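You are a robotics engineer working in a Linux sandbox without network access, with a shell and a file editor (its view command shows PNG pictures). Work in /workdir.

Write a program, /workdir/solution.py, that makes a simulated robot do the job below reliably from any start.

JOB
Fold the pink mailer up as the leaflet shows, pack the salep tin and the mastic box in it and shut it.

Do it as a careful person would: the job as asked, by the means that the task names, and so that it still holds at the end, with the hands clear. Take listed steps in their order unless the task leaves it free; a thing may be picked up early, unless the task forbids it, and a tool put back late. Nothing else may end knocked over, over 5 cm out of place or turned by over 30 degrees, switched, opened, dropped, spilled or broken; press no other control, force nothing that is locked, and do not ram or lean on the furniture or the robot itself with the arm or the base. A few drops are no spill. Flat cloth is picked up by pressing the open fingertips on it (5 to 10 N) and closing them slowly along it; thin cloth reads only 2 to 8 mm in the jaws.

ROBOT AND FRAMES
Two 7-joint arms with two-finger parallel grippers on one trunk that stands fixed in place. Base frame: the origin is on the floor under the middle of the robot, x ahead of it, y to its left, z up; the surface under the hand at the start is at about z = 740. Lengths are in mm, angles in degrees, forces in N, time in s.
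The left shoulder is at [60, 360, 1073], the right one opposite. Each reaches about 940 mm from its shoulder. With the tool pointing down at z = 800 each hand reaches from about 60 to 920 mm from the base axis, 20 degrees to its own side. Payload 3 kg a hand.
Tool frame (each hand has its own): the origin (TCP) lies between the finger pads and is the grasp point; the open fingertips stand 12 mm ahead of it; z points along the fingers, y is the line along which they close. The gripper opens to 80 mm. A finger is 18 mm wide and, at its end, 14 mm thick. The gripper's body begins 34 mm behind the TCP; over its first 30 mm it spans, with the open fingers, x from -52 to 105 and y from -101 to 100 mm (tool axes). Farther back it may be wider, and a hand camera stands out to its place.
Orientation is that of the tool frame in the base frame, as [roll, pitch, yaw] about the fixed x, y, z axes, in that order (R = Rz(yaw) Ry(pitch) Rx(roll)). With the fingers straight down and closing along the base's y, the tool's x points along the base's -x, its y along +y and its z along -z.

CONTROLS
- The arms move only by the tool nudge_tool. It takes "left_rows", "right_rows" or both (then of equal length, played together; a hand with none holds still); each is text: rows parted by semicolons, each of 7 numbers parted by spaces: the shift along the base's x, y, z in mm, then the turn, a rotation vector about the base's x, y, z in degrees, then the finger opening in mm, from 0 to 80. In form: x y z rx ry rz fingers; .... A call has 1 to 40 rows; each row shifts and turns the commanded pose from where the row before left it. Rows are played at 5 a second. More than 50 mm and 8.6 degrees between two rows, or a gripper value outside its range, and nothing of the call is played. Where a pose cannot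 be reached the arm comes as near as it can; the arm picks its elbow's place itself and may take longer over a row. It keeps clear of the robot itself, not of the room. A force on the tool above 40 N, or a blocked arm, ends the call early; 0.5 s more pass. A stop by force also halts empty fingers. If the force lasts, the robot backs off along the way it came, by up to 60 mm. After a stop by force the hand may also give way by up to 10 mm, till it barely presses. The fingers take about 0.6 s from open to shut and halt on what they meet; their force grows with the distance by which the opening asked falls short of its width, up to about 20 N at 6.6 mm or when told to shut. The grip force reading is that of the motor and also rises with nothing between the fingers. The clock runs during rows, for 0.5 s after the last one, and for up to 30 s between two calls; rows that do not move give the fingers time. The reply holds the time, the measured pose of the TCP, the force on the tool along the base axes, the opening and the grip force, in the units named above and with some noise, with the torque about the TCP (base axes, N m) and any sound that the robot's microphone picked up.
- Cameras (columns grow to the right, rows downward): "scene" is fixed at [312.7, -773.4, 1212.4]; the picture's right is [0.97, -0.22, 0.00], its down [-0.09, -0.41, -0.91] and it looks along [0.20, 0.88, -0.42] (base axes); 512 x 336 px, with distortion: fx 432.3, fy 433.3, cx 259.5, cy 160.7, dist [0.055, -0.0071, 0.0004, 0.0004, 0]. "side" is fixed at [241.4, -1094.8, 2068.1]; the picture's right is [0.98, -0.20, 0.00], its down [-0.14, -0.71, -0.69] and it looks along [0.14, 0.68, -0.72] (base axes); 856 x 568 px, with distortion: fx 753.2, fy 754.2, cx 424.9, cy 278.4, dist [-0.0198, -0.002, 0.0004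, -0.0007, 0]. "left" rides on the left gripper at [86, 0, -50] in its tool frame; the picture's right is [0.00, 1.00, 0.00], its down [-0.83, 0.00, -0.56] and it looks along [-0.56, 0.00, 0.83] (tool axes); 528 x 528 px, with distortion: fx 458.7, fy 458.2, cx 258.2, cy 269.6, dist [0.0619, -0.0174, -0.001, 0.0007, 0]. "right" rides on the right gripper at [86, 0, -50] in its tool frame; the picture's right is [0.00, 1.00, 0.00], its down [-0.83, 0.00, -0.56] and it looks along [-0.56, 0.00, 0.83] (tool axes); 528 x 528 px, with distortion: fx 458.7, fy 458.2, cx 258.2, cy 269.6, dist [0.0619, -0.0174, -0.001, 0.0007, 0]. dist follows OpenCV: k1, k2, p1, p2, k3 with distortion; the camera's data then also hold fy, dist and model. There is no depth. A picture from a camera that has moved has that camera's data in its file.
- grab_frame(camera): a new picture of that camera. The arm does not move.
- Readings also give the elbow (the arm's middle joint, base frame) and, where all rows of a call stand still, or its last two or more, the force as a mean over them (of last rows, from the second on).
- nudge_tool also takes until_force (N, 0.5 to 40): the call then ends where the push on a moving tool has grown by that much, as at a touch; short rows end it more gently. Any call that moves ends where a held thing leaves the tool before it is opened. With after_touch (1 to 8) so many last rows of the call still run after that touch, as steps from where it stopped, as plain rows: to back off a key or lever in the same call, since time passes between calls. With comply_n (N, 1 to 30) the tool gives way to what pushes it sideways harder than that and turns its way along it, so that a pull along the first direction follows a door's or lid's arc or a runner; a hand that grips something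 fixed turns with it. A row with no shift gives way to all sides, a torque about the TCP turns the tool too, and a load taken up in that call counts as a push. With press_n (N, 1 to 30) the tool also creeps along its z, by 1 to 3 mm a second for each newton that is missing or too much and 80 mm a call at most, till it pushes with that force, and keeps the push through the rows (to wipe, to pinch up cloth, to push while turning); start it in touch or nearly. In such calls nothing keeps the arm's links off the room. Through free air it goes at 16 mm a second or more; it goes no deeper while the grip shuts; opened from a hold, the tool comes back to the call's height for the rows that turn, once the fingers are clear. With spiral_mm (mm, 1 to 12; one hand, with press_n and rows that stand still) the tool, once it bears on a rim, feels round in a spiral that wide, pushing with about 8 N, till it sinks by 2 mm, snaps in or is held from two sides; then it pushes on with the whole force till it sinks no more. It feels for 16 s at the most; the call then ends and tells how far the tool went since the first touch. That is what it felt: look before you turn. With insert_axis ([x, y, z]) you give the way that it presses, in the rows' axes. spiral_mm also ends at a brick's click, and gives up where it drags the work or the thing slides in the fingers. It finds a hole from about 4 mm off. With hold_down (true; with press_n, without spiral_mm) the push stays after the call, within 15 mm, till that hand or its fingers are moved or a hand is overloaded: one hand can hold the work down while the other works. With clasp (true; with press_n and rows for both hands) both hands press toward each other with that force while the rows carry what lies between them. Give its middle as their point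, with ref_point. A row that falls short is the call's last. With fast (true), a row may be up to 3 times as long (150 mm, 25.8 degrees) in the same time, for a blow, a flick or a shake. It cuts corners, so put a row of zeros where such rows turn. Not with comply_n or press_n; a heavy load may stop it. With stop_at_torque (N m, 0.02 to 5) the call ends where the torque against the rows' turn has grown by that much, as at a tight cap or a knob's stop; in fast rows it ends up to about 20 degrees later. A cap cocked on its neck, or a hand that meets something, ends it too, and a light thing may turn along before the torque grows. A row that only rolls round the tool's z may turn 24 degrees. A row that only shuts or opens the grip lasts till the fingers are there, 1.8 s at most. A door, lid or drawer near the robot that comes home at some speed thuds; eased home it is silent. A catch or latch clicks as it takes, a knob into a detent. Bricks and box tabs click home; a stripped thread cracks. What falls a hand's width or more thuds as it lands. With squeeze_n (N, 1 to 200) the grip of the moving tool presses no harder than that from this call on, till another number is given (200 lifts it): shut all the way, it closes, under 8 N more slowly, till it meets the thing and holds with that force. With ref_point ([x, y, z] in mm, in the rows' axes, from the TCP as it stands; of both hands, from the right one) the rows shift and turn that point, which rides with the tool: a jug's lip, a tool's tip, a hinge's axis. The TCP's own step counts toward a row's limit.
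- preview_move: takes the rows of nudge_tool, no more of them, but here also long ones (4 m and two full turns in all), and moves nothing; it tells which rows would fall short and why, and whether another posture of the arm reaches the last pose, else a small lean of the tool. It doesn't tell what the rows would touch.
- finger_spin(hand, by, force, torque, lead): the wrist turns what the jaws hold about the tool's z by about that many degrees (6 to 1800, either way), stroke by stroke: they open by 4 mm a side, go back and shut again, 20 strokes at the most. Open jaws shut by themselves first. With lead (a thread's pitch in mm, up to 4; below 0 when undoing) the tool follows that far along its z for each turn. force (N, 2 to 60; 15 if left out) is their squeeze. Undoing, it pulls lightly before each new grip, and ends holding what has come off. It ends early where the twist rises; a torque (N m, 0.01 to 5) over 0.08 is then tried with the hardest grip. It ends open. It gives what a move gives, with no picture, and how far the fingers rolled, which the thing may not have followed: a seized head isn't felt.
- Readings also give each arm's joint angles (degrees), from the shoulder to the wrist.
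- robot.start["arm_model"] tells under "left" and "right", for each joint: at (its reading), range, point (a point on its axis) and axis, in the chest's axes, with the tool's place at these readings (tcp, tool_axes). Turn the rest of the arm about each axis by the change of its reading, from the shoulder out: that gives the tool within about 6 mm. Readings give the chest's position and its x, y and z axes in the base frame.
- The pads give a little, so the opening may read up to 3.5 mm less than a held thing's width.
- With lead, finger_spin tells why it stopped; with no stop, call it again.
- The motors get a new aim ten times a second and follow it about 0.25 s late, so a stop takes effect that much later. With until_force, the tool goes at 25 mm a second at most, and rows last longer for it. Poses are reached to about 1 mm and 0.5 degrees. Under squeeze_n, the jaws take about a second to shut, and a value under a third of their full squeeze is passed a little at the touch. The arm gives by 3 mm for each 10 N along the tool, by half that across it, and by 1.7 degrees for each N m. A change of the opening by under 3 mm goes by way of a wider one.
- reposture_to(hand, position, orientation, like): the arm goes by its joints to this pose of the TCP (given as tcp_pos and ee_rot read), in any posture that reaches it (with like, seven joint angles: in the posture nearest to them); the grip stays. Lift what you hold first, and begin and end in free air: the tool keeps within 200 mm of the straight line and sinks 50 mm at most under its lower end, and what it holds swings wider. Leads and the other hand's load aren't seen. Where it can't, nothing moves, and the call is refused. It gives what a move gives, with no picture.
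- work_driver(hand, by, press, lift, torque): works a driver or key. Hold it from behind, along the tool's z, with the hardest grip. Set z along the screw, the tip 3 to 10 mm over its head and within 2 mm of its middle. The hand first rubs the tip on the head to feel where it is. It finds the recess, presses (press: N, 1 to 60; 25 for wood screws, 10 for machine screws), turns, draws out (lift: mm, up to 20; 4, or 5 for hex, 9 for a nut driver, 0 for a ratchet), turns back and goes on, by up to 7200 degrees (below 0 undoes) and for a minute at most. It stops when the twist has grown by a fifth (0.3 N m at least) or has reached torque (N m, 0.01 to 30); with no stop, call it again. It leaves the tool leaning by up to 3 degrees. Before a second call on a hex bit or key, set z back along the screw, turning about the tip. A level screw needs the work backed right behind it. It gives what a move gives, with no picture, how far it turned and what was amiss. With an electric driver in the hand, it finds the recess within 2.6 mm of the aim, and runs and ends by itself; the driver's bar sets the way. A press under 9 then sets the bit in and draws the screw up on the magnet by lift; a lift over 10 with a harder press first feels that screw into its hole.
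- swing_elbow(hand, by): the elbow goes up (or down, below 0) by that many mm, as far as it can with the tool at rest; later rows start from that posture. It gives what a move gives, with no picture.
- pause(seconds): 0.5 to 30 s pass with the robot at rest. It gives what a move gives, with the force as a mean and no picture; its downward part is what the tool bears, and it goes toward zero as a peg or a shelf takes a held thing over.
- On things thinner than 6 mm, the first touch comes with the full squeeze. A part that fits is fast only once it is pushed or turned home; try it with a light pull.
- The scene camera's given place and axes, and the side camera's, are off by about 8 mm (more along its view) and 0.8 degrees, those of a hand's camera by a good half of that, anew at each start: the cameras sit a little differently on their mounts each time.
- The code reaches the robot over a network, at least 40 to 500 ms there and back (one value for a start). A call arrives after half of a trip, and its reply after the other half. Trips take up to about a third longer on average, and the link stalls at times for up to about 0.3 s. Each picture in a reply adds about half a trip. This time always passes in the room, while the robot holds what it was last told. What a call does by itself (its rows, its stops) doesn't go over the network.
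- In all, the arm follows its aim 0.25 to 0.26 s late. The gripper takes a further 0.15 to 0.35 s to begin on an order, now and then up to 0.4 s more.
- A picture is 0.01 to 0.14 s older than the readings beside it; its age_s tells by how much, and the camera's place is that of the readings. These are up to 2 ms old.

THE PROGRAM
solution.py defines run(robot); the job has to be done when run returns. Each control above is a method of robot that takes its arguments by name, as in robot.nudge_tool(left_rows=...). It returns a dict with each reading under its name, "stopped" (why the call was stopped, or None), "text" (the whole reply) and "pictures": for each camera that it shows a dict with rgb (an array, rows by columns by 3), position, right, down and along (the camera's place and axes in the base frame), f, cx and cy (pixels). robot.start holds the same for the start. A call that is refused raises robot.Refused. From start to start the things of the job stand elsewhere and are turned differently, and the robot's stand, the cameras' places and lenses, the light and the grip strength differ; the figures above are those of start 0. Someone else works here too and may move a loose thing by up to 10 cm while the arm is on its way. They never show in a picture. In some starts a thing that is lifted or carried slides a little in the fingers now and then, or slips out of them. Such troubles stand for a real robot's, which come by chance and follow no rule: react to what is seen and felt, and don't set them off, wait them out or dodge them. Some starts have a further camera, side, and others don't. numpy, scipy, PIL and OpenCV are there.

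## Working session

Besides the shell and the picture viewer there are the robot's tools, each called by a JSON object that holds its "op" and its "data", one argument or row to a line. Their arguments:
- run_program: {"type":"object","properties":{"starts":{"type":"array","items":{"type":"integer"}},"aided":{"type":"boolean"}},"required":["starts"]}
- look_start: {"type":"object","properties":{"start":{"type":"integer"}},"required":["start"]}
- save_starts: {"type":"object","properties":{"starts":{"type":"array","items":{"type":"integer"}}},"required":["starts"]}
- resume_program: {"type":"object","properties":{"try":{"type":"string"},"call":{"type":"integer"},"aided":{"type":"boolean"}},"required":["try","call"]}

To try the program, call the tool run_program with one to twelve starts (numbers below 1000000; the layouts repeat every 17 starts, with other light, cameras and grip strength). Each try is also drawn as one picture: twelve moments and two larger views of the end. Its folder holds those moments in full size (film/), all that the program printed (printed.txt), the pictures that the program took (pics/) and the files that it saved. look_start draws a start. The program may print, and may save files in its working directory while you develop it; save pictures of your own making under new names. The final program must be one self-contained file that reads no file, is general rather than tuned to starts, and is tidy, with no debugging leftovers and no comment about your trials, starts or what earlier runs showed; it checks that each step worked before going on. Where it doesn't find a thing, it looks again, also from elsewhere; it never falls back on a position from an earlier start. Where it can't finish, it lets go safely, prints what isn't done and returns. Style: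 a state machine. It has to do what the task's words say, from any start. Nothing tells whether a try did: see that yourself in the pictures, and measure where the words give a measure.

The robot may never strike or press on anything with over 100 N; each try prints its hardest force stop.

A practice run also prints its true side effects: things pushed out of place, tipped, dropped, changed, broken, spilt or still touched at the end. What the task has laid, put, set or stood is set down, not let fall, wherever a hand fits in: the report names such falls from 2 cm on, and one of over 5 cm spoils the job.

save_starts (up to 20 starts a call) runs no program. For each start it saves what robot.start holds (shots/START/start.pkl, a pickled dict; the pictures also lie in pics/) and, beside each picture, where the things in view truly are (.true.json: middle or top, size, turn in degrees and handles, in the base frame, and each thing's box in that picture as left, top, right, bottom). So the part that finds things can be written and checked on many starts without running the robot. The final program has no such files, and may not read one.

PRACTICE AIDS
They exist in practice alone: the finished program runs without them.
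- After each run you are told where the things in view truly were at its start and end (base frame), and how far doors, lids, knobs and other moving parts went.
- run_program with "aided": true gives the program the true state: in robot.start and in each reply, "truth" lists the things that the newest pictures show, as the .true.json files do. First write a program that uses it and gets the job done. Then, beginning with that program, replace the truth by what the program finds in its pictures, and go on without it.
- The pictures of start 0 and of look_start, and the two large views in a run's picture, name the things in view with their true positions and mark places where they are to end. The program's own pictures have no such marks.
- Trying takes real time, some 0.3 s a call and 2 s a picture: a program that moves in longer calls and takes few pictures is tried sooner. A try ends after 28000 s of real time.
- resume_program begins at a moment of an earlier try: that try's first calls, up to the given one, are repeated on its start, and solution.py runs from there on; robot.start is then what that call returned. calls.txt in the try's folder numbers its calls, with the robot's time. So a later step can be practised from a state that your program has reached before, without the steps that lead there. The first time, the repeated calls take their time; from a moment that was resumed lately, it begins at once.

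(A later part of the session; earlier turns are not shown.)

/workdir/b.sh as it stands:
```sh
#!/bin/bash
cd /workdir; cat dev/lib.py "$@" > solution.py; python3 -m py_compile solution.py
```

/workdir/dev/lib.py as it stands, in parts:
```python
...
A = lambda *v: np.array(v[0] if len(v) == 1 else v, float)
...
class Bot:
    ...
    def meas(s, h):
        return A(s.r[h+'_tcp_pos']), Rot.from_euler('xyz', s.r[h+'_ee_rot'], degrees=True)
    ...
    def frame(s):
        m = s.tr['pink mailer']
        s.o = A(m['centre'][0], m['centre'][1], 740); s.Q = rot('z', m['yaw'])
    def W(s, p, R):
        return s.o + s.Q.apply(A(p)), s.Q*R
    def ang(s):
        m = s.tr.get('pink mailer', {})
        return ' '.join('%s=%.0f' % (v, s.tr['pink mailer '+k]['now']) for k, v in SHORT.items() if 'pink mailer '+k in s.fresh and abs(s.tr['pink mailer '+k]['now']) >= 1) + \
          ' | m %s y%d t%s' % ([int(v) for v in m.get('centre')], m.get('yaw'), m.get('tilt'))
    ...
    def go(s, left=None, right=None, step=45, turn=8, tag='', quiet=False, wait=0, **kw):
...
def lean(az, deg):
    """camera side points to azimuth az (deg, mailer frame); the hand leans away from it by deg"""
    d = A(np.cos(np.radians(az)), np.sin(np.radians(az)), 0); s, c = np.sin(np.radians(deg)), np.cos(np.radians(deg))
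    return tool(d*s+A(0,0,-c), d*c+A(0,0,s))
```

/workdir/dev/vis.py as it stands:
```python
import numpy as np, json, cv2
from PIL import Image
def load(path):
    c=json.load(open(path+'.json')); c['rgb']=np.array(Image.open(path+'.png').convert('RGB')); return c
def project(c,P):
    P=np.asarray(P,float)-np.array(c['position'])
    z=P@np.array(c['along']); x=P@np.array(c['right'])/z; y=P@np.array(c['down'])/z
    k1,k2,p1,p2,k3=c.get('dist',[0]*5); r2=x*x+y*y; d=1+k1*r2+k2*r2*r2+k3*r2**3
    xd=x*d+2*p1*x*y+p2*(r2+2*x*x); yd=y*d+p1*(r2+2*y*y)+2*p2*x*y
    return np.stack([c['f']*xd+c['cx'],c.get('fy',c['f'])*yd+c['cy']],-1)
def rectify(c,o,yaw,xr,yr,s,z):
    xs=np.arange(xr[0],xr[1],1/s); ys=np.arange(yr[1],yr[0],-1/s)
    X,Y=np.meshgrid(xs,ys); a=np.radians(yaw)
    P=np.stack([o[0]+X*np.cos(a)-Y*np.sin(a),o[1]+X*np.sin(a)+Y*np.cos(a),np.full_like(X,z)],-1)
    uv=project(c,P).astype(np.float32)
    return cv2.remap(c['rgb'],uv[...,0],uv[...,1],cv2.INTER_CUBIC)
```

{"op": "run_program", "data": {
  "starts": [16],
  "aided": true
}}

```text
start 16: the program ran to its end; ended at 47 s after 19 calls; force stops 0; side effects: parcel is still touched; parcel back is still touched; picture: runs/011_start16/film.png
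truly, at the start (base frame, mm): pink mailer middle [585.0, 81.0, 741.0], turned -91.0 degrees; salep tin middle [654.0, 350.0, 748.0], turned 132.0 degrees; pink mailer inside top [589.0, 81.0, 743.0], turned -91.0 degrees; mastic box middle [658.0, -283.0, 748.0], turned -135.0 degrees; pink mailer left inner wall middle [589.0, 262.0, 741.0], turned to 0.0 degrees (shut 90.0, open 0.0); pink mailer right inner wall middle [580.0, -101.0, 741.0], turned to 0.0 degrees (shut 90.0, open 0.0); pink mailer left wall top middle [588.0, 231.0, 741.0], turned to 0.0 degrees (shut 90.0, open 0.0); pink mailer right wall top middle [581.0, -69.0, 741.0], turned to 0.0 degrees (shut 90.0, open 0.0); pink mailer right front ear middle [498.0, -27.0, 741.0], turned to -0.0 degrees (shut 90.0, open 0.0); pink mailer left outer wall middle [587.0, 198.0, 741.0], turned to -0.0 degrees (shut 90.0, open 0.0); pink mailer right outer wall middle [582.0, -37.0, 741.0], turned to -0.0 degrees (shut 90.0, open 0.0); pink mailer left front ear middle [503.0, 193.0, 741.0], turned to -0.0 degrees (shut 90.0, open 0.0); pink mailer left back ear middle [671.0, 189.0, 741.0], turned to 0.0 degrees (shut 90.0, open 0.0); pink mailer right back ear middle [666.0, -31.0, 741.0], turned to 0.0 degrees (shut 90.0, open 0.0); pink mailer left lid wing middle [757.0, 175.0, 741.0], turned to 0.0 degrees (shut 90.0, open 0.0); pink mailer front wall middle [499.0, 83.0, 741.0], turned to 0.0 degrees (shut 90.0, open 0.0)
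truly, at the end (base frame, mm): pink mailer middle [587.0, 81.0, 741.0], turned -91.0 degrees; salep tin middle [654.0, 350.0, 748.0], turned 132.0 degrees; pink mailer inside top [591.0, 81.0, 743.0], turned -91.0 degrees; mastic box middle [658.0, -283.0, 748.0], turned -135.0 degrees; pink mailer left back ear middle [673.0, 189.0, 742.0], turned to 0.2 degrees (shut 90.0, open 0.0); pink mailer left outer wall middle [589.0, 198.0, 742.0], turned to 0.1 degrees (shut 90.0, open 0.0); pink mailer back wall middle [673.0, 80.0, 741.0], turned to 0.0 degrees (shut 90.0, open 0.0); pink mailer front wall middle [502.0, 82.0, 742.0], turned to 0.0 degrees (shut 90.0, open 0.0); pink mailer right front ear middle [501.0, -28.0, 742.0], turned to -0.0 degrees (shut 90.0, open 0.0); pink mailer left wall top middle [589.0, 231.0, 742.0], turned to -0.0 degrees (shut 90.0, open 0.0); pink mailer right outer wall middle [585.0, -37.0, 742.0], turned to 0.1 degrees (shut 90.0, open 0.0); pink mailer left inner wall middle [590.0, 262.0, 742.0], turned to -0.0 degrees (shut 90.0, open 0.0); pink mailer left lid wing middle [759.0, 177.0, 742.0], turned to 0.1 degrees (shut 90.0, open 0.0); pink mailer left front ear middle [504.0, 192.0, 742.0], turned to 0.0 degrees (shut 90.0, open 0.0); pink mailer right wall top middle [585.0, -69.0, 742.0], turned to -0.0 degrees (shut 90.0, open 0.0); pink mailer lid middle [756.0, 78.0, 741.0], turned to 0.0 degrees (shut 90.0, open 0.0)
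truly, parts that move: pink mailer left inner wall turns from 90 (shut) to 0 (open) degrees: 0 at the start, 0 to 0 on the way, -0 at the end; pink mailer right inner wall turns from 90 (shut) to 0 (open) degrees: 0 at the start, 0 to 0 on the way, 0 at the end; pink mailer left wall top turns from 90 (shut) to 0 (open) degrees: 0 at the start, 0 to 0 on the way, -0 at the end; pink mailer right wall top turns from 90 (shut) to 0 (open) degrees: 0 at the start, 0 to 0 on the way, -0 at the end; pink mailer right front ear turns from 90 (shut) to 0 (open) degrees: -0 at the start, -0 to -0 on the way, -0 at the end; pink mailer left outer wall turns from 90 (shut) to 0 (open) degrees: -0 at the start, -0 to 0.2 on the way, 0.1 at the end; pink mailer right outer wall turns from 90 (shut) to 0 (open) degrees: -0 at the start, -0 to 0.1 on the way, 0.1 at the end; pink mailer left front ear turns from 90 (shut) to 0 (open) degrees: -0 at the start, -0 to -0 on the way, 0 at the end
#2 hold t=5.6 l p[-65.6 42.2 17.8] e[-0.6 -2.8 -4.2] a0.1 f[-0.4 -5.0 13.7] g50.1 |  | m [585, 81, 741] y-91 t0 
#3 still t=6.7 r p[54.6 -129.6 17.7] e[-0.4 1.4 1.1] a0.3 f[-1.0 -1.7 0.4] g0.3 |  | m [585, 81, 741] y-91 t0 
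#4 edge t=8.6 r p[54.5 -126.0 17.3] e[-0.5 5.0 0.7] a0.1 f[2.0 -5.1 0.5] g0.3 |  | m [586, 81, 741] y-91 t0 
#5 th30 t=10.6 r p[54.5 -112.6 45.2] e[-0.5 5.6 -0.4] a0.2 f[-0.2 -0.6 0.0] g0.3 |  | m [587, 81, 741] y-91 t0 
#6 th65 t=12.8 r p[54.0 -80.8 61.6] e[-1.0 11.7 -7.6] a0.2 f[0.6 -0.7 -0.7] g0.3 |  | m [587, 81, 741] y-91 t0 
#7 off t=13.9 r p[53.9 -80.7 69.0] e[-0.1 0.1 -0.6] a0.2 f[0.8 -0.3 -0.1] g0.3 |  | m [587, 81, 741] y-91 t0 
#8 under t=15.9 r p[54.2 -120.1 29.0] e[-0.8 1.9 -1.0] a0.1 f[1.8 0.8 -0.5] g0.3 |  | m [587, 81, 741] y-91 t0 
#9 90 t=18.4 r p[55.3 -71.4 64.4] e[0.3 0.7 -0.3] a0.2 f[0.3 -0.6 0.2] g0.3 |  | m [587, 81, 741] y-91 t0 
#10 back t=19.8 r p[55.5 -105.8 47.7] e[0.5 -0.2 -1.9] a0.3 f[0.4 0.1 0.9] g0.3 |  | m [587, 81, 741] y-91 t0 
#11 to 105 t=21.9 r p[55.6 -58.7 63.2] e[0.6 0.9 -0.3] a0.2 f[0.5 0.3 -0.3] g0.3 |  | m [587, 81, 741] y-91 t0 
#12 back t=23.6 r p[55.0 -98.9 55.1] e[0.0 0.5 -0.1] a0.3 f[0.1 -1.1 -0.1] g0.3 |  | m [587, 81, 741] y-91 t0 
#13 to 120 t=25.6 r p[54.5 -47.2 58.8] e[-0.5 0.7 -0.2] a0.2 f[0.4 -0.5 -1.0] g0.3 |  | m [587, 81, 741] y-91 t0 
#14 back t=27.3 r p[55.3 -87.0 62.6] e[0.3 1.4 1.3] a0.3 f[0.5 0.7 -0.1] g0.3 |  | m [587, 81, 741] y-91 t0 
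#15 to 120 t=35.1 r p[55.9 -47.3 58.8] e[0.9 0.6 -0.2] a0.2 f[-0.6 0.1 -0.3] g0.3 |  | m [587, 81, 741] y-91 t0 
#16 back t=36.8 r p[56.0 -88.3 61.1] e[1.0 0.1 -0.2] a0.3 f[-0.8 -0.3 0.0] g0.3 |  | m [587, 81, 741] y-91 t0 
#17 to 135 t=38.8 r p[53.8 -36.2 51.5] e[-1.2 1.6 -0.2] a0.2 f[0.1 -0.1 0.6] g0.3 |  | m [587, 81, 741] y-91 t0 
#18 back t=40.5 r p[54.7 -74.8 62.7] e[-0.3 1.5 -1.7] a0.2 f[0.2 -0.2 0.3] g0.3 |  | m [587, 81, 741] y-91 t0 
#19 later t=46.6 r p[54.7 -74.8 62.8] e[-0.3 1.5 -1.6] a0.2 f[-1.6 0.7 -0.9] g0.3 |  | m [587, 81, 741] y-91 t0 
63.303794145584106
```

```bash
cd /workdir; cat > dev/e5.py <<'E'
import time
def run(robot):
    t0=time.time()
    b = Bot(robot); b.frame(); W = b.W
    RL = lean(0, 35); RR = lean(180, 30)
    X = 55
    loc = lambda: b.Q.inv().apply(b.meas('right')[0]-b.o)
    b.go(left=[W([-65,45,120],RL)+(50,), W([-65,45,22],RL)], right=[W([X,-133,120],RR)+(0,), W([X,-133,20],RR)], quiet=True)
    b.go(left=[b.cmd['left']]*5, press_n=16, hold_down=True, insert_axis=[0,0,-1], tag='hold')
    r = 58
    def arc(y0, z0, a0, a1, **kw):
        def P(th):
            t = np.radians(th); return W([X, y0+r-r*np.cos(t), z0+r*np.sin(t)], RR)
        b.cmd['right'] = P(a0); t = np.radians((a0+a1)/2)
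        b.go(right=[P(t) for t in np.arange(a0+5, a1+0.1, 5)], tag='th%d'%a1, press_n=5, insert_axis=b.Q.apply([0,np.cos(t),-np.sin(t)]).tolist())
    for k in range(4):
        b.frame()
        b.go(right=[W([X,-134,26],RR), W([X,-133,19],RR)], quiet=True)
        if k % 2 == 0:
            b.go(right=[b.cmd['right']]*3+[W([X,y,19],RR) for y in np.arange(-132,-125.9,1.0)], press_n=1.5, insert_axis=[0,0,-1], tag='wipe')
        else:
            b.go(right=[b.cmd['right']]*3, press_n=1.5, insert_axis=[0,0,-1], tag='down')
            p,R = b.cmd['right']
            b.go(right=[(p+[0,0,0.4*i],R) for i in (1,2,3,3,3,3,2,1,0,-1,-1)], press_n=4, insert_axis=b.Q.apply([0,1,0]).tolist(), tag='side')
        p = loc(); arc(p[1], p[2], 0, 25)
        if k < 3:
            p = loc(); b.go(right=[W([X,p[1]-14,p[2]],RR)], quiet=True)
    arc(p[1], p[2], 25, 65)
    p,R = b.cmd['right']; b.go(right=[(p+[0,0,8],R)], tag='off'); b.frame()
    def C(th, r=48):   # finger's lower front corner at radius r behind the panel
        t = np.radians(th); return W([X, -56.6-r*np.cos(t)-1.5*np.sin(t)-14, 1.5+r*np.sin(t)-1.5*np.cos(t)+15.2], RR)
    if b.tr['pink mailer front wall']['now'] < 20: return
    b.go(right=[W([X,-135,70],RR), W([X,-135,30],RR), W([X,-122,30],RR)], step=20, quiet=True)
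    b.go(right=[C(t) for t in (25,35,45,55,65,75,85,90)], tag='90')
    b.go(right=[C(45)], step=15, tag='back')
    for th,w in ((105,0),(120,0),(120,50),(135,0)):
        b.go(right=[C(t) for t in np.arange(th-40,th+1,10)], step=12, tag='to %d'%th, wait=min(w,30))
        b.go(right=[C(th-25),C(th-50)], step=12, tag='back')
    b.go(right=[b.cmd['right']], wait=25, tag='later')
    print(time.time()-t0)
E
./b.sh dev/e5.py
```

```text
(no output)
```

{"op": "run_program", "data": {
  "starts": [16],
  "aided": true
}}

```text
start 16: the program ran to its end; ended at 39 s after 21 calls; force stops 0; side effects: parcel is still touched; parcel back is still touched; picture: runs/012_start16/film.png
truly, at the start (base frame, mm): pink mailer middle [585.0, 81.0, 741.0], turned -91.0 degrees; salep tin middle [654.0, 350.0, 748.0], turned 132.0 degrees; pink mailer inside top [589.0, 81.0, 743.0], turned -91.0 degrees; mastic box middle [658.0, -283.0, 748.0], turned -135.0 degrees; pink mailer left inner wall middle [589.0, 262.0, 741.0], turned to 0.0 degrees (shut 90.0, open 0.0); pink mailer right inner wall middle [580.0, -101.0, 741.0], turned to 0.0 degrees (shut 90.0, open 0.0); pink mailer left wall top middle [588.0, 231.0, 741.0], turned to 0.0 degrees (shut 90.0, open 0.0); pink mailer right wall top middle [581.0, -69.0, 741.0], turned to 0.0 degrees (shut 90.0, open 0.0); pink mailer right front ear middle [498.0, -27.0, 741.0], turned to -0.0 degrees (shut 90.0, open 0.0); pink mailer left outer wall middle [587.0, 198.0, 741.0], turned to -0.0 degrees (shut 90.0, open 0.0); pink mailer right outer wall middle [582.0, -37.0, 741.0], turned to -0.0 degrees (shut 90.0, open 0.0); pink mailer left front ear middle [503.0, 193.0, 741.0], turned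 to -0.0 degrees (shut 90.0, open 0.0); pink mailer left back ear middle [671.0, 189.0, 741.0], turned to 0.0 degrees (shut 90.0, open 0.0); pink mailer right back ear middle [666.0, -31.0, 741.0], turned to 0.0 degrees (shut 90.0, open 0.0); pink mailer left lid wing middle [757.0, 175.0, 741.0], turned to 0.0 degrees (shut 90.0, open 0.0); pink mailer front wall middle [499.0, 83.0, 741.0], turned to 0.0 degrees (shut 90.0, open 0.0)
truly, at the end (base frame, mm): pink mailer middle [589.0, 80.0, 741.0], turned -90.0 degrees; salep tin middle [654.0, 350.0, 748.0], turned 132.0 degrees; pink mailer inside top [593.0, 80.0, 743.0], turned -90.0 degrees; mastic box middle [658.0, -283.0, 748.0], turned -135.0 degrees; pink mailer left back ear middle [672.0, 190.0, 742.0], turned to 1.4 degrees (shut 90.0, open 0.0); pink mailer left outer wall middle [588.0, 198.0, 742.0], turned to 0.8 degrees (shut 90.0, open 0.0); pink mailer back wall middle [674.0, 81.0, 741.0], turned to 0.0 degrees (shut 90.0, open 0.0); pink mailer right front ear middle [505.0, -30.0, 742.0], turned to 0.8 degrees (shut 90.0, open 0.0); pink mailer front wall middle [504.0, 80.0, 742.0], turned to -0.0 degrees (shut 90.0, open 0.0); pink mailer left wall top middle [588.0, 230.0, 742.0], turned to 0.0 degrees (shut 90.0, open 0.0); pink mailer right outer wall middle [589.0, -37.0, 742.0], turned to 0.1 degrees (shut 90.0, open 0.0); pink mailer left inner wall middle [588.0, 262.0, 743.0], turned to -0.0 degrees (shut 90.0, open 0.0); pink mailer right wall top middle [590.0, -70.0, 742.0], turned to -0.1 degrees (shut 90.0, open 0.0); pink mailer left lid wing middle [759.0, 179.0, 742.0], turned to 1.3 degrees (shut 90.0, open 0.0); pink mailer left front ear middle [504.0, 189.0, 742.0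], turned to 0.0 degrees (shut 90.0, open 0.0); pink mailer lid middle [758.0, 81.0, 742.0], turned to 0.0 degrees (shut 90.0, open 0.0)
truly, parts that move: pink mailer left inner wall turns from 90 (shut) to 0 (open) degrees: 0 at the start, 0 to 0 on the way, -0 at the end; pink mailer right inner wall turns from 90 (shut) to 0 (open) degrees: 0 at the start, 0 to 0 on the way, 0 at the end; pink mailer left wall top turns from 90 (shut) to 0 (open) degrees: 0 at the start, 0 to 0 on the way, 0 at the end; pink mailer right wall top turns from 90 (shut) to 0 (open) degrees: 0 at the start, -0.1 to 0 on the way, -0.1 at the end; pink mailer right front ear turns from 90 (shut) to 0 (open) degrees: -0 at the start, -0 to 0.8 on the way, 0.8 at the end; pink mailer left outer wall turns from 90 (shut) to 0 (open) degrees: -0 at the start, -0 to 0.9 on the way, 0.8 at the end; pink mailer right outer wall turns from 90 (shut) to 0 (open) degrees: -0 at the start, -0 to 0.1 on the way, 0.1 at the end; pink mailer left front ear turns from 90 (shut) to 0 (open) degrees: -0 at the start, -0 to -0 on the way, 0 at the end
#2 hold t=5.6 l p[-65.2 42.3 17.9] e[-0.2 -2.7 -4.1] a0.2 f[0.8 -2.3 12.7] g50.1 |  | m [585, 81, 741] y-91 t0 
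#4 wipe t=9.7 r p[54.7 -127.4 15.0] e[-0.3 -1.4 -4.0] a0.2 f[-0.4 -5.6 4.2] g0.3 |  | m [585, 81, 741] y-91 t0 
#5 th25 t=11.6 r p[55.0 -119.6 37.9] e[-0.0 2.4 -1.6] a0.1 f[-1.1 -0.7 0.5] g0.3 |  | m [588, 80, 741] y-90 t0 
#8 down t=15.4 r p[54.7 -131.8 17.4] e[-0.3 1.2 -1.6] a0.2 f[0.5 -1.7 -0.3] g0.3 |  | m [588, 80, 741] y-90 t0 
#9 side t=18.5 r p[54.2 -116.3 17.9] e[-0.5 15.5 0.9] a0.2 f[-1.6 -2.0 2.3] g0.3 |  | m [588, 80, 741] y-90 t0 
#10 th25 t=20.3 r p[54.0 -103.3 39.9] e[-1.0 7.6 -2.5] a0.1 f[-0.2 -0.6 -0.9] g0.3 |  | m [588, 80, 741] y-90 t0 
#13 wipe t=25.4 r p[55.6 -128.3 15.3] e[0.6 -2.3 -3.7] a0.1 f[2.3 -4.0 4.3] g0.3 |  | m [588, 80, 741] y-90 t0 
#14 th25 t=27.2 r p[55.8 -120.4 38.9] e[0.8 2.5 -0.9] a0.2 f[-0.8 0.3 0.0] g0.3 | lbe=1 lw=1 | m [589, 80, 741] y-90 t0 
#17 down t=30.9 r p[56.0 -133.1 17.5] e[1.0 -0.1 -1.5] a0.2 f[0.1 -0.0 -0.1] g0.3 | lbe=1 lw=1 | m [589, 80, 741] y-90 t0 
#18 side t=34.0 r p[55.8 -119.0 17.8] e[-0.2 14.1 0.7] a0.2 f[0.2 -1.2 2.5] g0.3 | lbe=1 lw=1 | m [589, 80, 741] y-90 t0 
#19 th25 t=35.8 r p[56.2 -105.7 39.9] e[1.2 7.9 -2.4] a0.2 f[0.8 -0.9 -0.3] g0.3 | lbe=1 lw=1 | m [589, 80, 741] y-90 t0 
#20 th65 t=38.3 r p[56.3 -69.9 60.0] e[1.3 15.6 -10.4] a0.2 f[0.0 0.3 -0.2] g0.3 | lbe=1 lw=1 | m [589, 80, 741] y-90 t0 
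#21 off t=39.3 r p[57.0 -69.4 66.0] e[0.7 0.5 -2.0] a0.2 f[0.8 0.2 1.1] g0.3 | lbe=1 lw=1 | m [589, 80, 741] y-90 t0
```

```bash
cd /workdir; head -12 runs/012*/printed.txt | cut -c1-220
```

```text
#2 hold t=5.6 l p[-65.2 42.3 17.9] e[-0.2 -2.7 -4.1] a0.2 f[0.8 -2.3 12.7] g50.1 |  | m [585, 81, 741] y-91 t0 
#4 wipe t=9.7 r p[54.7 -127.4 15.0] e[-0.3 -1.4 -4.0] a0.2 f[-0.4 -5.6 4.2] g0.3 |  | m [585, 81, 741] y-91 t0 
#5 th25 t=11.6 r p[55.0 -119.6 37.9] e[-0.0 2.4 -1.6] a0.1 f[-1.1 -0.7 0.5] g0.3 |  | m [588, 80, 741] y-90 t0 
#8 down t=15.4 r p[54.7 -131.8 17.4] e[-0.3 1.2 -1.6] a0.2 f[0.5 -1.7 -0.3] g0.3 |  | m [588, 80, 741] y-90 t0 
#9 side t=18.5 r p[54.2 -116.3 17.9] e[-0.5 15.5 0.9] a0.2 f[-1.6 -2.0 2.3] g0.3 |  | m [588, 80, 741] y-90 t0 
#10 th25 t=20.3 r p[54.0 -103.3 39.9] e[-1.0 7.6 -2.5] a0.1 f[-0.2 -0.6 -0.9] g0.3 |  | m [588, 80, 741] y-90 t0 
#13 wipe t=25.4 r p[55.6 -128.3 15.3] e[0.6 -2.3 -3.7] a0.1 f[2.3 -4.0 4.3] g0.3 |  | m [588, 80, 741] y-90 t0 
#14 th25 t=27.2 r p[55.8 -120.4 38.9] e[0.8 2.5 -0.9] a0.2 f[-0.8 0.3 0.0] g0.3 | lbe=1 lw=1 | m [589, 80, 741] y-90 t0 
#17 down t=30.9 r p[56.0 -133.1 17.5] e[1.0 -0.1 -1.5] a0.2 f[0.1 -0.0 -0.1] g0.3 | lbe=1 lw=1 | m [589, 80, 741] y-90 t0 
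#18 side t=34.0 r p[55.8 -119.0 17.8] e[-0.2 14.1 0.7] a0.2 f[0.2 -1.2 2.5] g0.3 | lbe=1 lw=1 | m [589, 80, 741] y-90 t0 
#19 th25 t=35.8 r p[56.2 -105.7 39.9] e[1.2 7.9 -2.4] a0.2 f[0.8 -0.9 -0.3] g0.3 | lbe=1 lw=1 | m [589, 80, 741] y-90 t0 
#20 th65 t=38.3 r p[56.3 -69.9 60.0] e[1.3 15.6 -10.4] a0.2 f[0.0 0.3 -0.2] g0.3 | lbe=1 lw=1 | m [589, 80, 741] y-90 t0 
```

```bash
cd /workdir; cat > dev/model.py <<'E'
"""Offline model: arm kinematics, hand shape, mailer panels, clearances, drawing."""
import numpy as np, pickle, cv2
from scipy.spatial.transform import Rotation as Rot
AM = pickle.load(open('/workdir/shots/0/start.pkl','rb'))['arm_model']
def rodr(a, t):
    K = np.array([[0,-a[2],a[1]],[a[2],0,-a[0]],[-a[1],a[0],0]]); return np.eye(3)+np.sin(t)*K+(1-np.cos(t))*K@K
class Arm:
    def __init__(s, h):
        m = AM[h]; s.at = np.radians(m['at']); s.rng = np.radians(m['range']); s.P = np.array(m['point'])+[0,0,1073]
        s.ax = np.array(m['axis']); s.ax /= np.linalg.norm(s.ax,axis=1)[:,None]
        s.tcp = np.array(m['tcp'])+[0,0,1073]; s.R0 = np.array(m['tool_axes']).T
        s.nom = np.radians([0,0,0,125,0,55,0.]); s.h = h
    def fk(s, q):
        R = np.eye(3); t = np.zeros(3); P = []; X = []
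        for i in range(7):
            P.append(R@s.P[i]+t); X.append(R@s.ax[i])
            Ri = rodr(s.ax[i], q[i]-s.at[i]); t = t+R@(s.P[i]-Ri@s.P[i]); R = R@Ri
        return R@s.tcp+t, R@s.R0, np.array(P), np.array(X)
    def ik(s, p, R, q=None, it=60):
        q = s.at.copy() if q is None else q.copy()
        for k in range(it):
            p0, R0, P, X = s.fk(q)
            e = np.r_[(p-p0)/300, Rot.from_matrix(R@R0.T).as_rotvec()]
            J = np.vstack([np.cross(X, p0-P).T/300, X.T]); n = np.linalg.norm(e)
            if n > 0.3: e *= 0.3/n
            Ji = J.T@np.linalg.inv(J@J.T+1e-4*np.eye(6))
            pull = (s.nom-q)*np.array([.2,0,1,0,.15,0,0])*(0.25 if k < it-8 else 0)
            dq = Ji@e+(np.eye(7)-Ji@J)@pull
            q = np.clip(q+dq, s.rng[:,0], s.rng[:,1])
            if n < 1e-4 and np.abs(dq).max() < 3e-3: break
        p0, R0, P, X = s.fk(q)
        return q, np.linalg.norm(p-p0), np.degrees(Rot.from_matrix(R@R0.T).magnitude())
ARMS = {h: Arm(h) for h in ('left','right')}
def boxes(g):
    B = [('slab',(0,0,-67),(20,102,33)), ('block',(-42,0,-62.5),(12,20,18.5)), ('cam',(90,0,-64),(16,14,16)), ('stick',(50,0,-85),(30,5,14)), ('bump',(0,0,-128),(22,95,22))]
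    for s in (1,-1):
        B += [('tip',(0,s*(g/2+7),2.7),(9,7,9.7)), ('shank',(0,s*(g/2+13),-14),(10,7,7)), ('shank',(0,s*(g/2+17),-27),(10.5,10,7))]
    return B
def box_pts(c, h, d=6):
    ax = [np.linspace(-h[i],h[i],max(2,int(2*h[i]/d)+1)) for i in range(3)]
    G = np.stack(np.meshgrid(*ax,indexing='ij'),-1).reshape(-1,3)
    return G[(np.abs(np.abs(G)-h)<1e-6).any(1)]+c
def box_sdf(P, c, h):
    d = np.abs(P-c)-h; return np.linalg.norm(np.maximum(d,0),axis=1)+np.minimum(d.max(1),0)
def seg_sdf(P, a, b, r):
    t = np.clip((P-a)@(b-a)/max((b-a)@(b-a),1e-9),0,1); return np.linalg.norm(P-a-t[:,None]*(b-a),axis=1)-r
class Hand:
    def __init__(s, h, p, R, g, q=None):
        s.h, s.p, s.R, s.g = h, np.array(p,float), R.as_matrix(), g
        s.q, s.ep, s.er = ARMS[h].ik(s.p, s.R, q); _,_,P,X = ARMS[h].fk(s.q)
        T = lambda v: s.R@np.array(v,float)+s.p
        s.caps = [('l7',T([0,0,-145]),T([0,0,-250]),46), ('l6',P[5]-X[5]*25,P[5]+X[5]*25,58), ('l6',P[5],T([0,0,-207]),50), ('fore',P[3],P[5],62), ('upper',P[0],P[3],70)]
        s.B = boxes(g)
    def sdf(s, P):
        L = (P-s.p)@s.R
        D = [box_sdf(L,np.array(c),np.array(h)) for n,c,h in s.B]+[seg_sdf(P,a,b,r) for n,a,b,r in s.caps]
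        D = np.array(D); i,j = np.unravel_index(D.argmin(),D.shape); return D[i,j], ([b[0] for b in s.B]+[c[0] for c in s.caps])[i], j
    def part_dist(s, P):
        L = (P-s.p)@s.R; out = {}
        for n,c,h in s.B: out[n] = min(out.get(n,1e9), box_sdf(L,np.array(c),np.array(h)).min())
        for n,a,b,r in s.caps: out[n] = min(out.get(n,1e9), seg_sdf(P,a,b,r).min())
        return out
    def lowest(s):
        out = [((box_pts(np.array(c),np.array(h),500)@s.R.T+s.p)[:,2].min()-740,n) for n,c,h in s.B if n not in ('tip','shank')]+[(min(a[2],b[2])-r-740,n) for n,a,b,r in s.caps]
        return min(out)
def hand_gap(a, b):
    best = (1e9,)
    for u,v in ((a,b),(b,a)):
        for n,c,h in u.B:
            d,m,_ = v.sdf(box_pts(np.array(c),np.array(h),10)@u.R.T+u.p); best = min(best,(d,u.h[0]+'.'+n,v.h[0]+'.'+m))
        for n,p,q,r in u.caps:
            d,m,_ = v.sdf(np.linspace(p,q,20)); best = min(best,(d-r,u.h[0]+'.'+n,v.h[0]+'.'+m))
    return best
# panels: name -> (parent, hinge point, hinge axis, polygon) in the flat blank's frame
def panels():
    P = {'base': (None,None,None,[(-88.3,-56.6),(88.3,-56.6),(88.3,56.6),(-88.3,56.6)]),
         'F': ('base',(0,-56.6),(-1,0),[(-85,-56.6),(85,-56.6),(85,-114.2),(-85,-114.2)]),
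         'B': ('base',(0,56.6),(1,0),[(-85,56.6),(85,56.6),(85,114.4),(-85,114.4)]),
         'LID': ('B',(0,114.4),(1,0),[(-77,114.4),(77,114.4),(77,224.2),(-77,224.2)]),
         'T': ('LID',(0,224.2),(1,0),[(-72.3,224.2),(72.3,224.2),(72.3,254),(66,269),(50,275.5),(-50,275.5),(-66,269),(-72.3,254)])}
    for k,s in (('l',-1),('r',1)):
        m = lambda pts,t=1: [(s*x,t*y) for x,y in pts]
        ear = [(85,58.7),(134,58.7),(137,62),(137,96),(113,110),(85,112)]
        P[k+'fe'] = ('F',(s*85,0),(0,-s),m(ear,-1)); P[k+'be'] = ('B',(s*85,0),(0,-s),m(ear))
        P[k+'o'] = ('base',(s*88.3,0),(0,-s),m([(88.3,-57.5),(146.4,-57.5),(146.4,57.5),(88.3,57.5)]))
        P[k+'t'] = (k+'o',(s*146.4,0),(0,-s),m([(146.4,-53.5),(153.1,-53.3),(153.1,53.3),(146.4,53.5)]))
        P[k+'i'] = (k+'t',(s*153.1,0),(0,-s),m([(153.1,-53.3),(208.5,-50.3),(208.5,50.3),(153.1,53.3)]))
        P[k+'w'] = ('LID',(s*77,0),(0,-s),m([(77,117.5),(92,122),(110,139),(125.8,164),(125.8,201),(77,217)]))
    return P
PAN = panels()
def fold(ang):
    T = {}
    for n,(par,pt,ax,poly) in PAN.items():
        if par is None: T[n] = (np.eye(3),np.array([0,0,1.5])); continue
        R,t = T[par]; Ri = rodr(np.array([*ax,0.]),np.radians(ang.get(n,0))); c = np.array([*pt,0.])
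        T[n] = (R@Ri, t+R@(c-Ri@c))
    return T
_PTS = {}
for n,v in PAN.items():
    poly = np.array(v[3],np.float32); lo,hi = poly.min(0),poly.max(0)
    g = [(x,y) for x in np.arange(lo[0],hi[0],5) for y in np.arange(lo[1],hi[1],5) if cv2.pointPolygonTest(poly,(float(x),float(y)),False)>=0]
    for a,b in zip(poly,np.roll(poly,-1,0)): g += list(np.linspace(a,b,int(np.linalg.norm(a-b)/3)+2))
    _PTS[n] = np.c_[np.array(g),np.zeros(len(g))]
class Scene:
    def __init__(s, o=(520,0,740), yaw=-90):
        s.o = np.array(o,float); s.Q = Rot.from_euler('z',yaw,degrees=True); s.q = {'left':None,'right':None}
    def check(s, ang, hands, tag='', lim=12, draw=None):
        T = fold(ang); H = {}
        for h,(p,R,g) in hands.items():
            H[h] = Hand(h, s.o+s.Q.apply(np.array(p,float)), s.Q*R, g, s.q[h]); s.q[h] = H[h].q
        out = tag
        if len(H) == 2: d = hand_gap(H['left'],H['right']); out += ' gap %.0f %s/%s' % d
        for h,a in H.items():
            out += ' | %s' % h[0]
            mg = np.degrees(np.minimum(a.q-ARMS[h].rng[:,0],ARMS[h].rng[:,1]-a.q))
            if a.ep > 1 or a.er > .5: out += ' UNREACH %.0f %.0f' % (a.ep,a.er)
            if mg.min() < 15: out += ' j%d@%.0f' % (mg.argmin()+1, np.degrees(a.q[mg.argmin()]))
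            lo = a.lowest()
            if lo[0] < lim: out += ' table:%s %.0f' % (lo[1],lo[0])
            for n,(R,t) in T.items():
                for part,d in a.part_dist(s.o+s.Q.apply(_PTS[n]@R.T+t)).items():
                    if d-1.5 < (lim if part not in ('tip','shank') else 3): out += ' %s-%s %.0f' % (part,n,d-1.5)
        print(out); s.last = (T,H)
        if draw is not None: draw.append(s.draw(tag))
        return H
    def draw(s, tag='', views=((1,0,0,0,0,1),(0,1,0,0,0,1),(1,0,0,0,1,0)), sc=0.8):
        T,H = s.last; ims = []
        for v in views:
            im = np.full((340,440,3),255,np.uint8); M = np.array(v,float).reshape(2,3); c0 = np.array([220,320 if v[5] else 200])
            px = lambda P: np.round(c0+(np.atleast_2d(P)@M.T)*[sc,-sc]).astype(np.int32)
            L = lambda P: s.Q.inv().apply(P-s.o)
            if v[5]: cv2.line(im,(0,320),(440,320),(150,150,150))
            for h,a in H.items():
                col = (0,120,255) if h=='left' else (0,150,0)
                for n,c,hh in a.B: cv2.polylines(im,[cv2.convexHull(px(L(box_pts(np.array(c),np.array(hh),500)@a.R.T+a.p)))],True,col)
                for n,p,q,r in a.caps[:4]:
                    u = np.linspace(0,6.28,20); C = np.c_[np.cos(u),np.sin(u)]*r*sc
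                    cv2.polylines(im,[cv2.convexHull(np.vstack([px(L(p))+C,px(L(q))+C]).astype(np.int32))],True,tuple(int(x*.4+150) for x in col))
            for n,(R,t) in T.items(): cv2.polylines(im,[px(np.c_[np.array(PAN[n][3]),np.zeros(len(PAN[n][3]))]@R.T+t)],True,(220,0,80))
            cv2.putText(im,tag,(4,14),0,.45,(0,0,0)); ims.append(im)
        return np.hstack(ims)
E
cat > t3.py <<'E'
import sys; sys.path.insert(0,'dev')
from model import *; from lib import *
from PIL import Image
S=Scene((585,81,740),-91); D=[]
H=S.check({}, {'left':([0,40,18],lean(-90,30),70),'right':([30,-94,45],lean(-90,0),0)},'run10',draw=D)
for th in (0,60):
  t=np.radians(th)
  H=S.check({'F':th}, {'left':([0,40,18],lean(0,35),0),'right':([22,-70-58*np.cos(t),15+58*np.sin(t)],lean(180,30),0)},'inline',draw=D)
  print({h:np.degrees(a.q).round() for h,a in H.items()})
Image.fromarray(np.vstack(D)).save('pics/a.png')
E
python3 t3.py
```

```text
run10 gap 12 l.cam/r.block | l tip-base 1 | r
inline gap 25 r.slab/l.slab | l tip-base 1 tip-B 1 | r tip-F -2
{'left': array([ 12.,  43.,  11., 109.,  58.,  30.,  57.]), 'right': array([ 11.,  44.,  37., 124.,  51.,  -2.,  75.])}
inline gap 15 l.fore/r.cam | l tip-base 1 slab-F 10 tip-B 1 | r tip-F -2
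{'left': array([ 12.,  43.,  11., 109.,  59.,  30.,  56.]), 'right': array([ 31.,  32.,  15., 121.,  66.,  15.,  71.])}
```

View /workdir/pics/a.png

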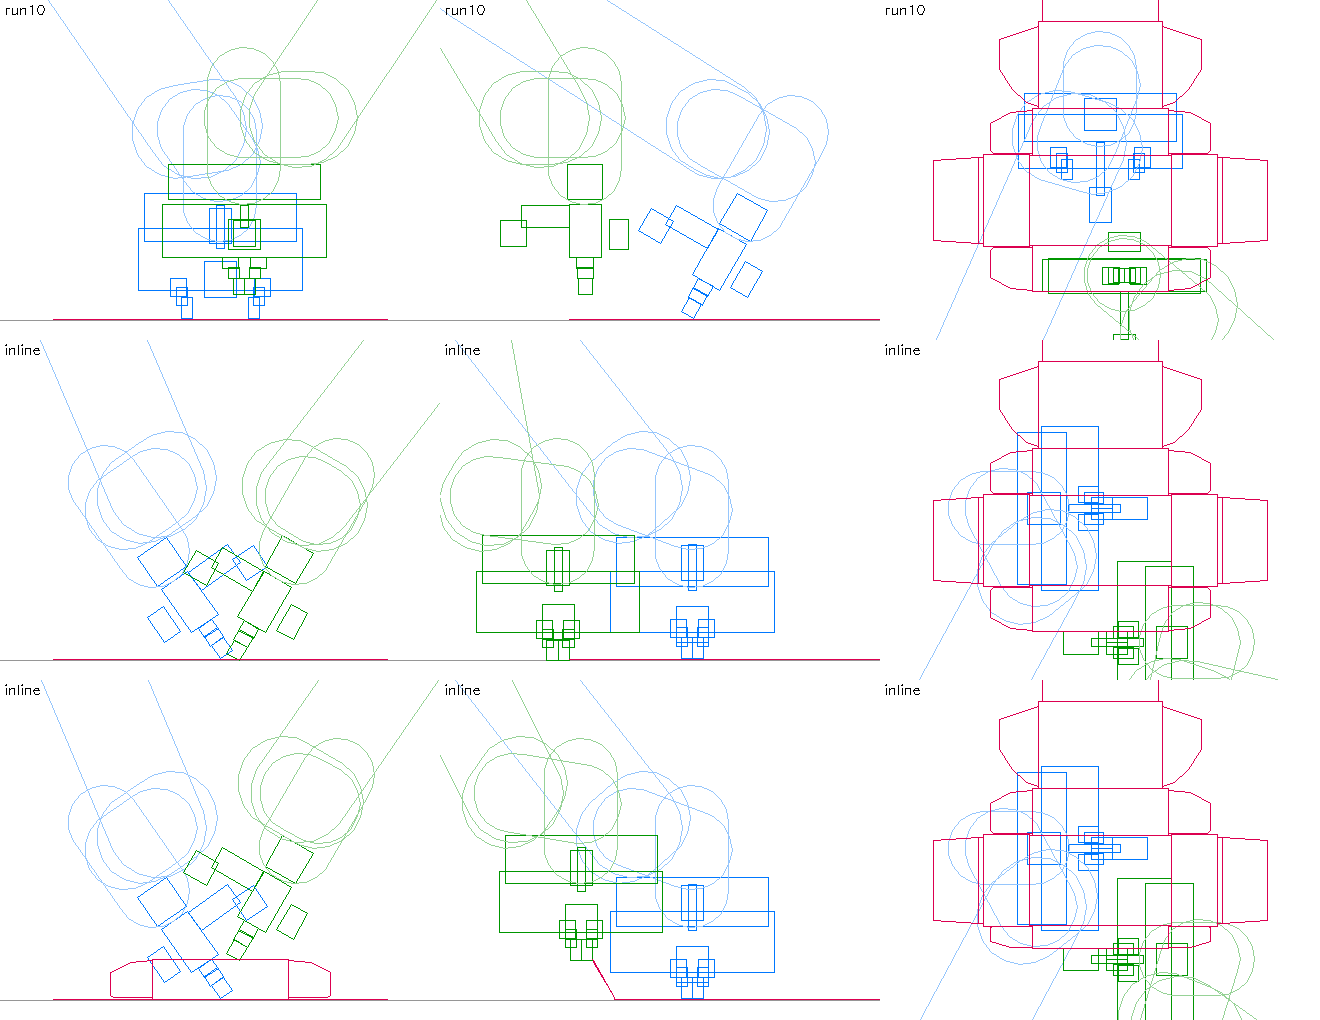

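```bash
cd /workdir; cat > t4.py <<'E'
import sys; sys.path.insert(0,'dev')
from vis import *
ims=[]
for st in range(17):
    c=load(f'shots/{st}/pics/000_side')
    im=rectify(c,(0,0),-90,(-700,700),(150,1150),0.3,740).copy()
    for x in range(200,1150,100): cv2.line(im,(0,int((1150-x)*.3)),(8,int((1150-x)*.3)),(255,255,0)); cv2.putText(im,str(x),(10,int((1150-x)*.3)+4),0,.3,(255,255,0))
    cv2.drawMarker(im,(210,int(650*.3)),(0,0,255),0,10); cv2.putText(im,str(st),(380,20),0,.7,(0,255,0),2)
    ims.append(im)
ims+= [ims[0]*0]*3
Image.fromarray(np.vstack([np.hstack(ims[i:i+4]) for i in range(0,20,4)])).save('pics/a.png')
E
python3 t4.py
```

```text
(no output)
```

View /workdir/pics/a.png

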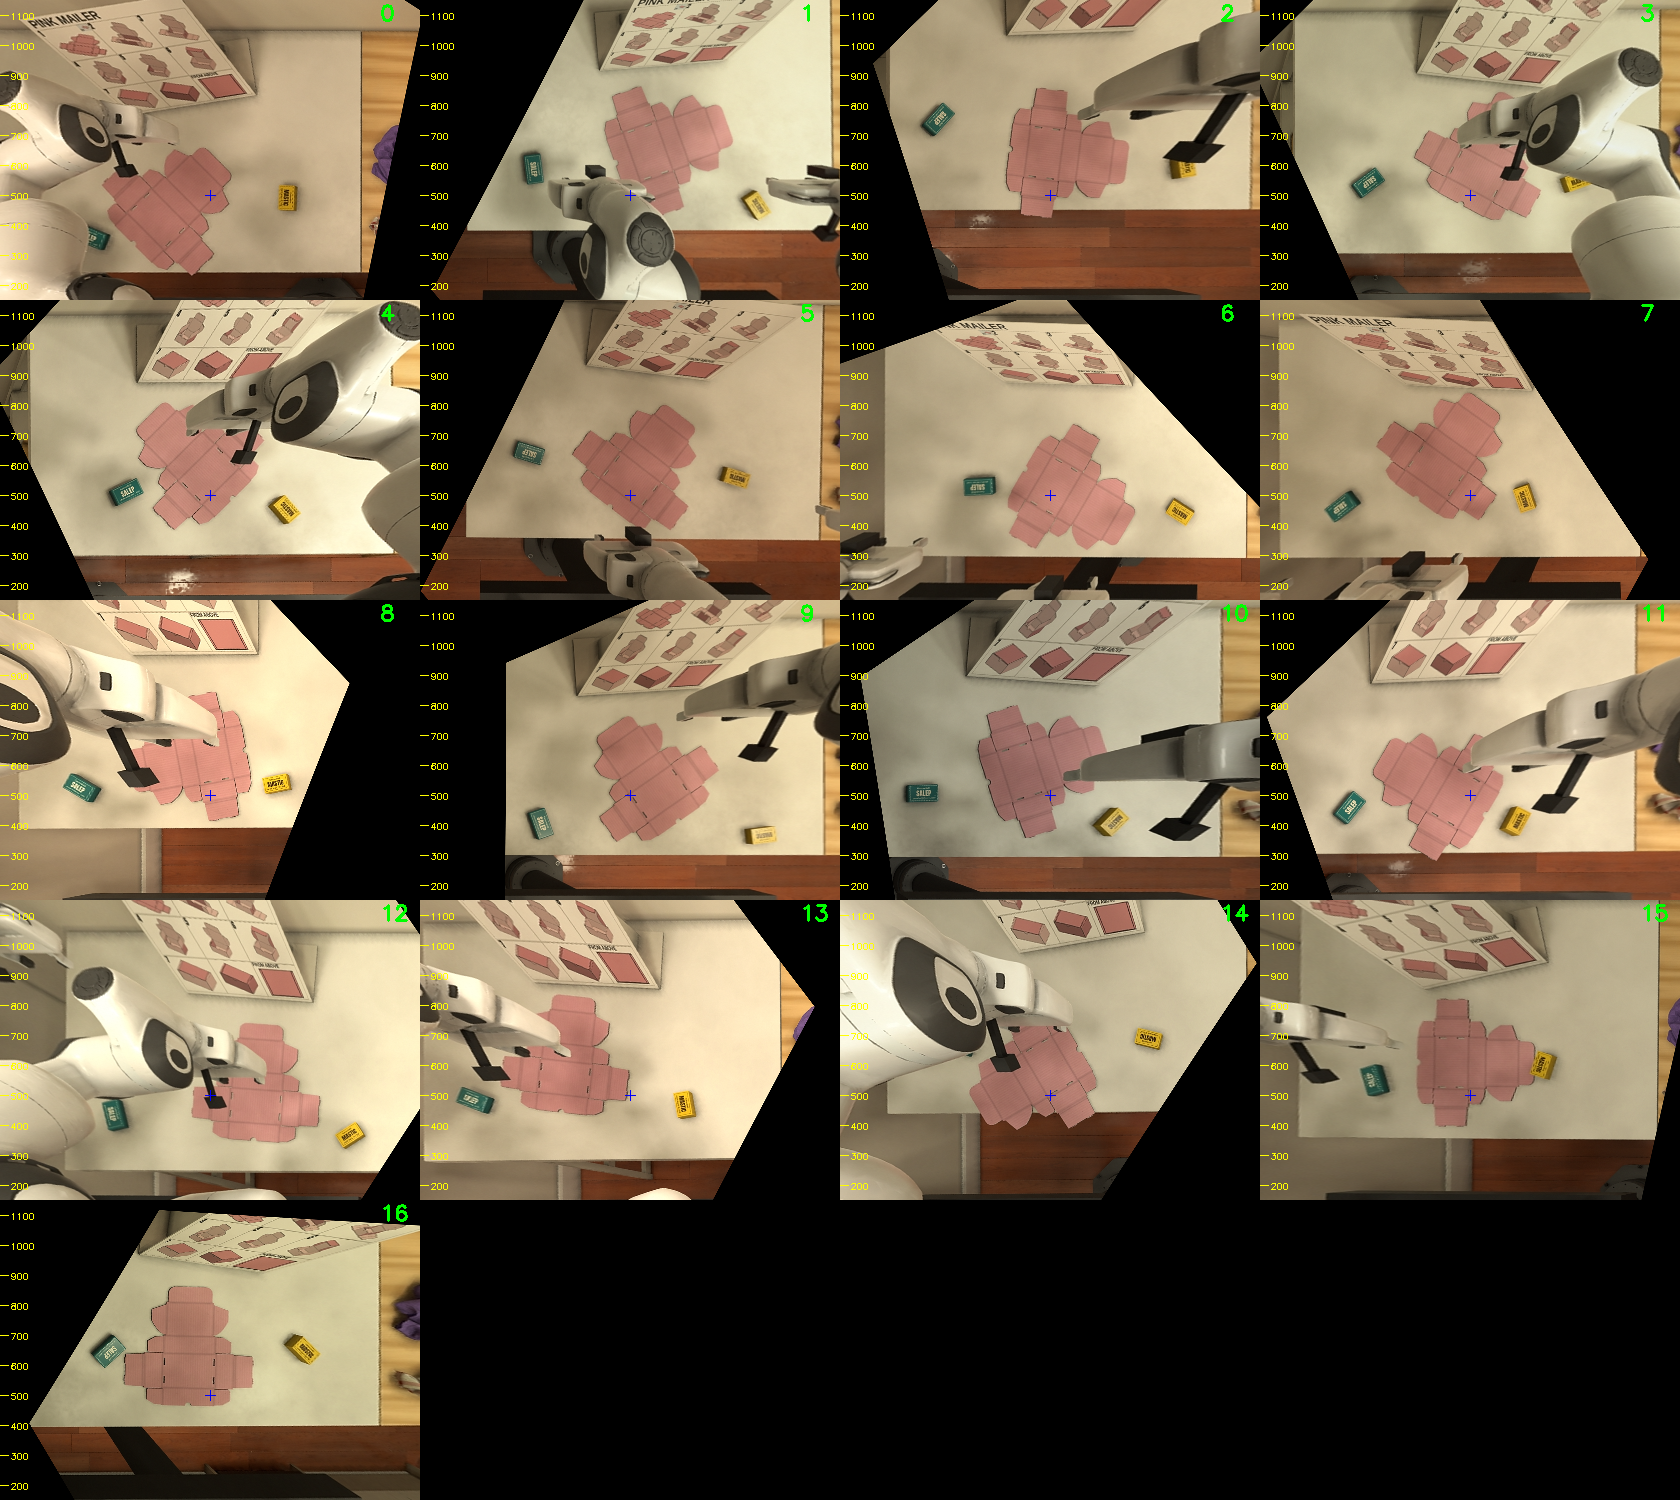

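```bash
cd /workdir; cat > dev/e6.py <<'E'
import time
def run(robot):
    t0=time.time()
    b = Bot(robot); b.frame(); W = b.W
    RH = lean(-90, 35); RV = lean(90, 0); RP = lean(90, 40)
    X = 26; h='left'
    loc = lambda: b.Q.inv().apply(b.meas(h)[0]-b.o)
    b.go(right=[W([-14,18,120],RH)+(70,), W([-14,18,22],RH)], left=[W([X,-128,120],RV)+(0,), W([X,-128,18],RV)], quiet=True)
    b.go(right=[b.cmd['right']]*5, press_n=18, hold_down=True, insert_axis=[0,0,-1], tag='hold')
    r = 58
    def arc(y0, z0, a0, a1, d, pre=0, N=7):
        def P(th):
            t = np.radians(th); return W([X, y0+r-r*np.cos(t), z0+r*np.sin(t)], RV)
        b.cmd[h] = P(a0); t = np.radians((a0+a1)/2)
        b.go(left=[P(a0)]*pre+[P(t) for t in np.arange(a0+d, a1+0.1, d)], tag='th%d'%a1, press_n=N, insert_axis=b.Q.apply([0,np.cos(t),-np.sin(t)]).tolist())
    for k in range(3):
        b.frame()
        b.go(left=[W([X,-129,22],RV), W([X,-128,15],RV)], quiet=True)
        b.go(left=[b.cmd[h]]*3+[W([X,y,15],RV) for y in np.arange(-127,-120.9,1.5)], press_n=3, insert_axis=[0,0,-1], tag='wipe')
        p = loc(); arc(p[1], p[2], 0, 20, (2.5,5,2.5)[k], 2, (7,7,5)[k])
        if k < 2:
            p = loc(); b.go(left=[W([X,p[1]-14,p[2]],RV)], quiet=True)
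    arc(p[1], p[2], 20, 60, 5)
    p,R = b.cmd[h]; b.go(left=[(p+[0,0,8],R)], tag='off'); b.frame()
    def C(th, r=46):   # finger's upper front edge at radius r behind the panel
        t = np.radians(th); c = A(X, -56.6-r*np.cos(t)-1.5*np.sin(t), 1.5+r*np.sin(t)-1.5*np.cos(t))
        return W(c-RP.apply([9,0,12.4]), RP)
    if b.tr['pink mailer front wall']['now'] < 20: return
    b.go(left=[W([X,-140,60],RP), W([X,-135,25],RP), C(20)], step=20, tag='under')
    b.go(left=[C(t) for t in (25,35,45,55,65,75,85,90)], tag='90')
    b.go(left=[C(70),C(45)], step=15, tag='back')
    for th,w in ((105,0),(120,0),(120,50),(135,0)):
        b.go(left=[C(t) for t in np.arange(th-40,th+1,10)], step=12, tag='to %d'%th, wait=min(w,30))
        b.go(left=[C(th-25),C(th-50)], step=12, tag='back')
    b.go(left=[b.cmd[h]], wait=25, tag='later')
    print(time.time()-t0)
E
cat > t3.py <<'E'
import sys; sys.path.insert(0,'dev')
from model import *; from lib import *
S=Scene((635,32,740),173); D=[]
RH = lean(-90, 35); RV = lean(90, 0); RP = lean(90, 40); X=26
for th in (0,30,60):
  t=np.radians(th)
  H=S.check({'F':th}, {'right':([-14,18,18],RH,70),'left':([X,-65-58*np.cos(t),13+58*np.sin(t)],RV,0)},'lift',draw=D)
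for th in (20,60,90,120,135):
  t=np.radians(th); r=46;c = A(X, -56.6-r*np.cos(t)-1.5*np.sin(t), 1.5+r*np.sin(t)-1.5*np.cos(t))
  H=S.check({'F':max(th,30)}, {'right':([-14,18,18],RH,70),'left':(c-RP.apply([9,0,12.4]),RP,0)},'push',draw=D)
E
python3 t3.py; ./b.sh dev/e6.py
```

```text
lift gap 14 r.cam/l.cam | r tip-base -0 | l j7@104 tip-F -2
lift gap 12 l.cam/r.cam | r tip-base -0 | l j7@105 tip-F -2
lift gap 12 r.cam/l.cam | r tip-base -0 | l j7@107 tip-F -2
push gap 27 r.cam/l.cam | r tip-base -0 | l
push gap 24 l.cam/r.cam | r tip-base -0 | l tip-F 0
push gap 15 r.cam/l.cam | r tip-base -0 | l tip-F 1
push gap 12 l.cam/r.cam | r tip-base -0 | l tip-F 1
push gap 12 r.cam/l.cam | r tip-base -0 | l tip-F 0
```

```bash
cd /workdir; sed -i 's/\[-14,18,/[-24,18,/g' dev/e6.py; ./b.sh dev/e6.py
```

```text
(no output)
```

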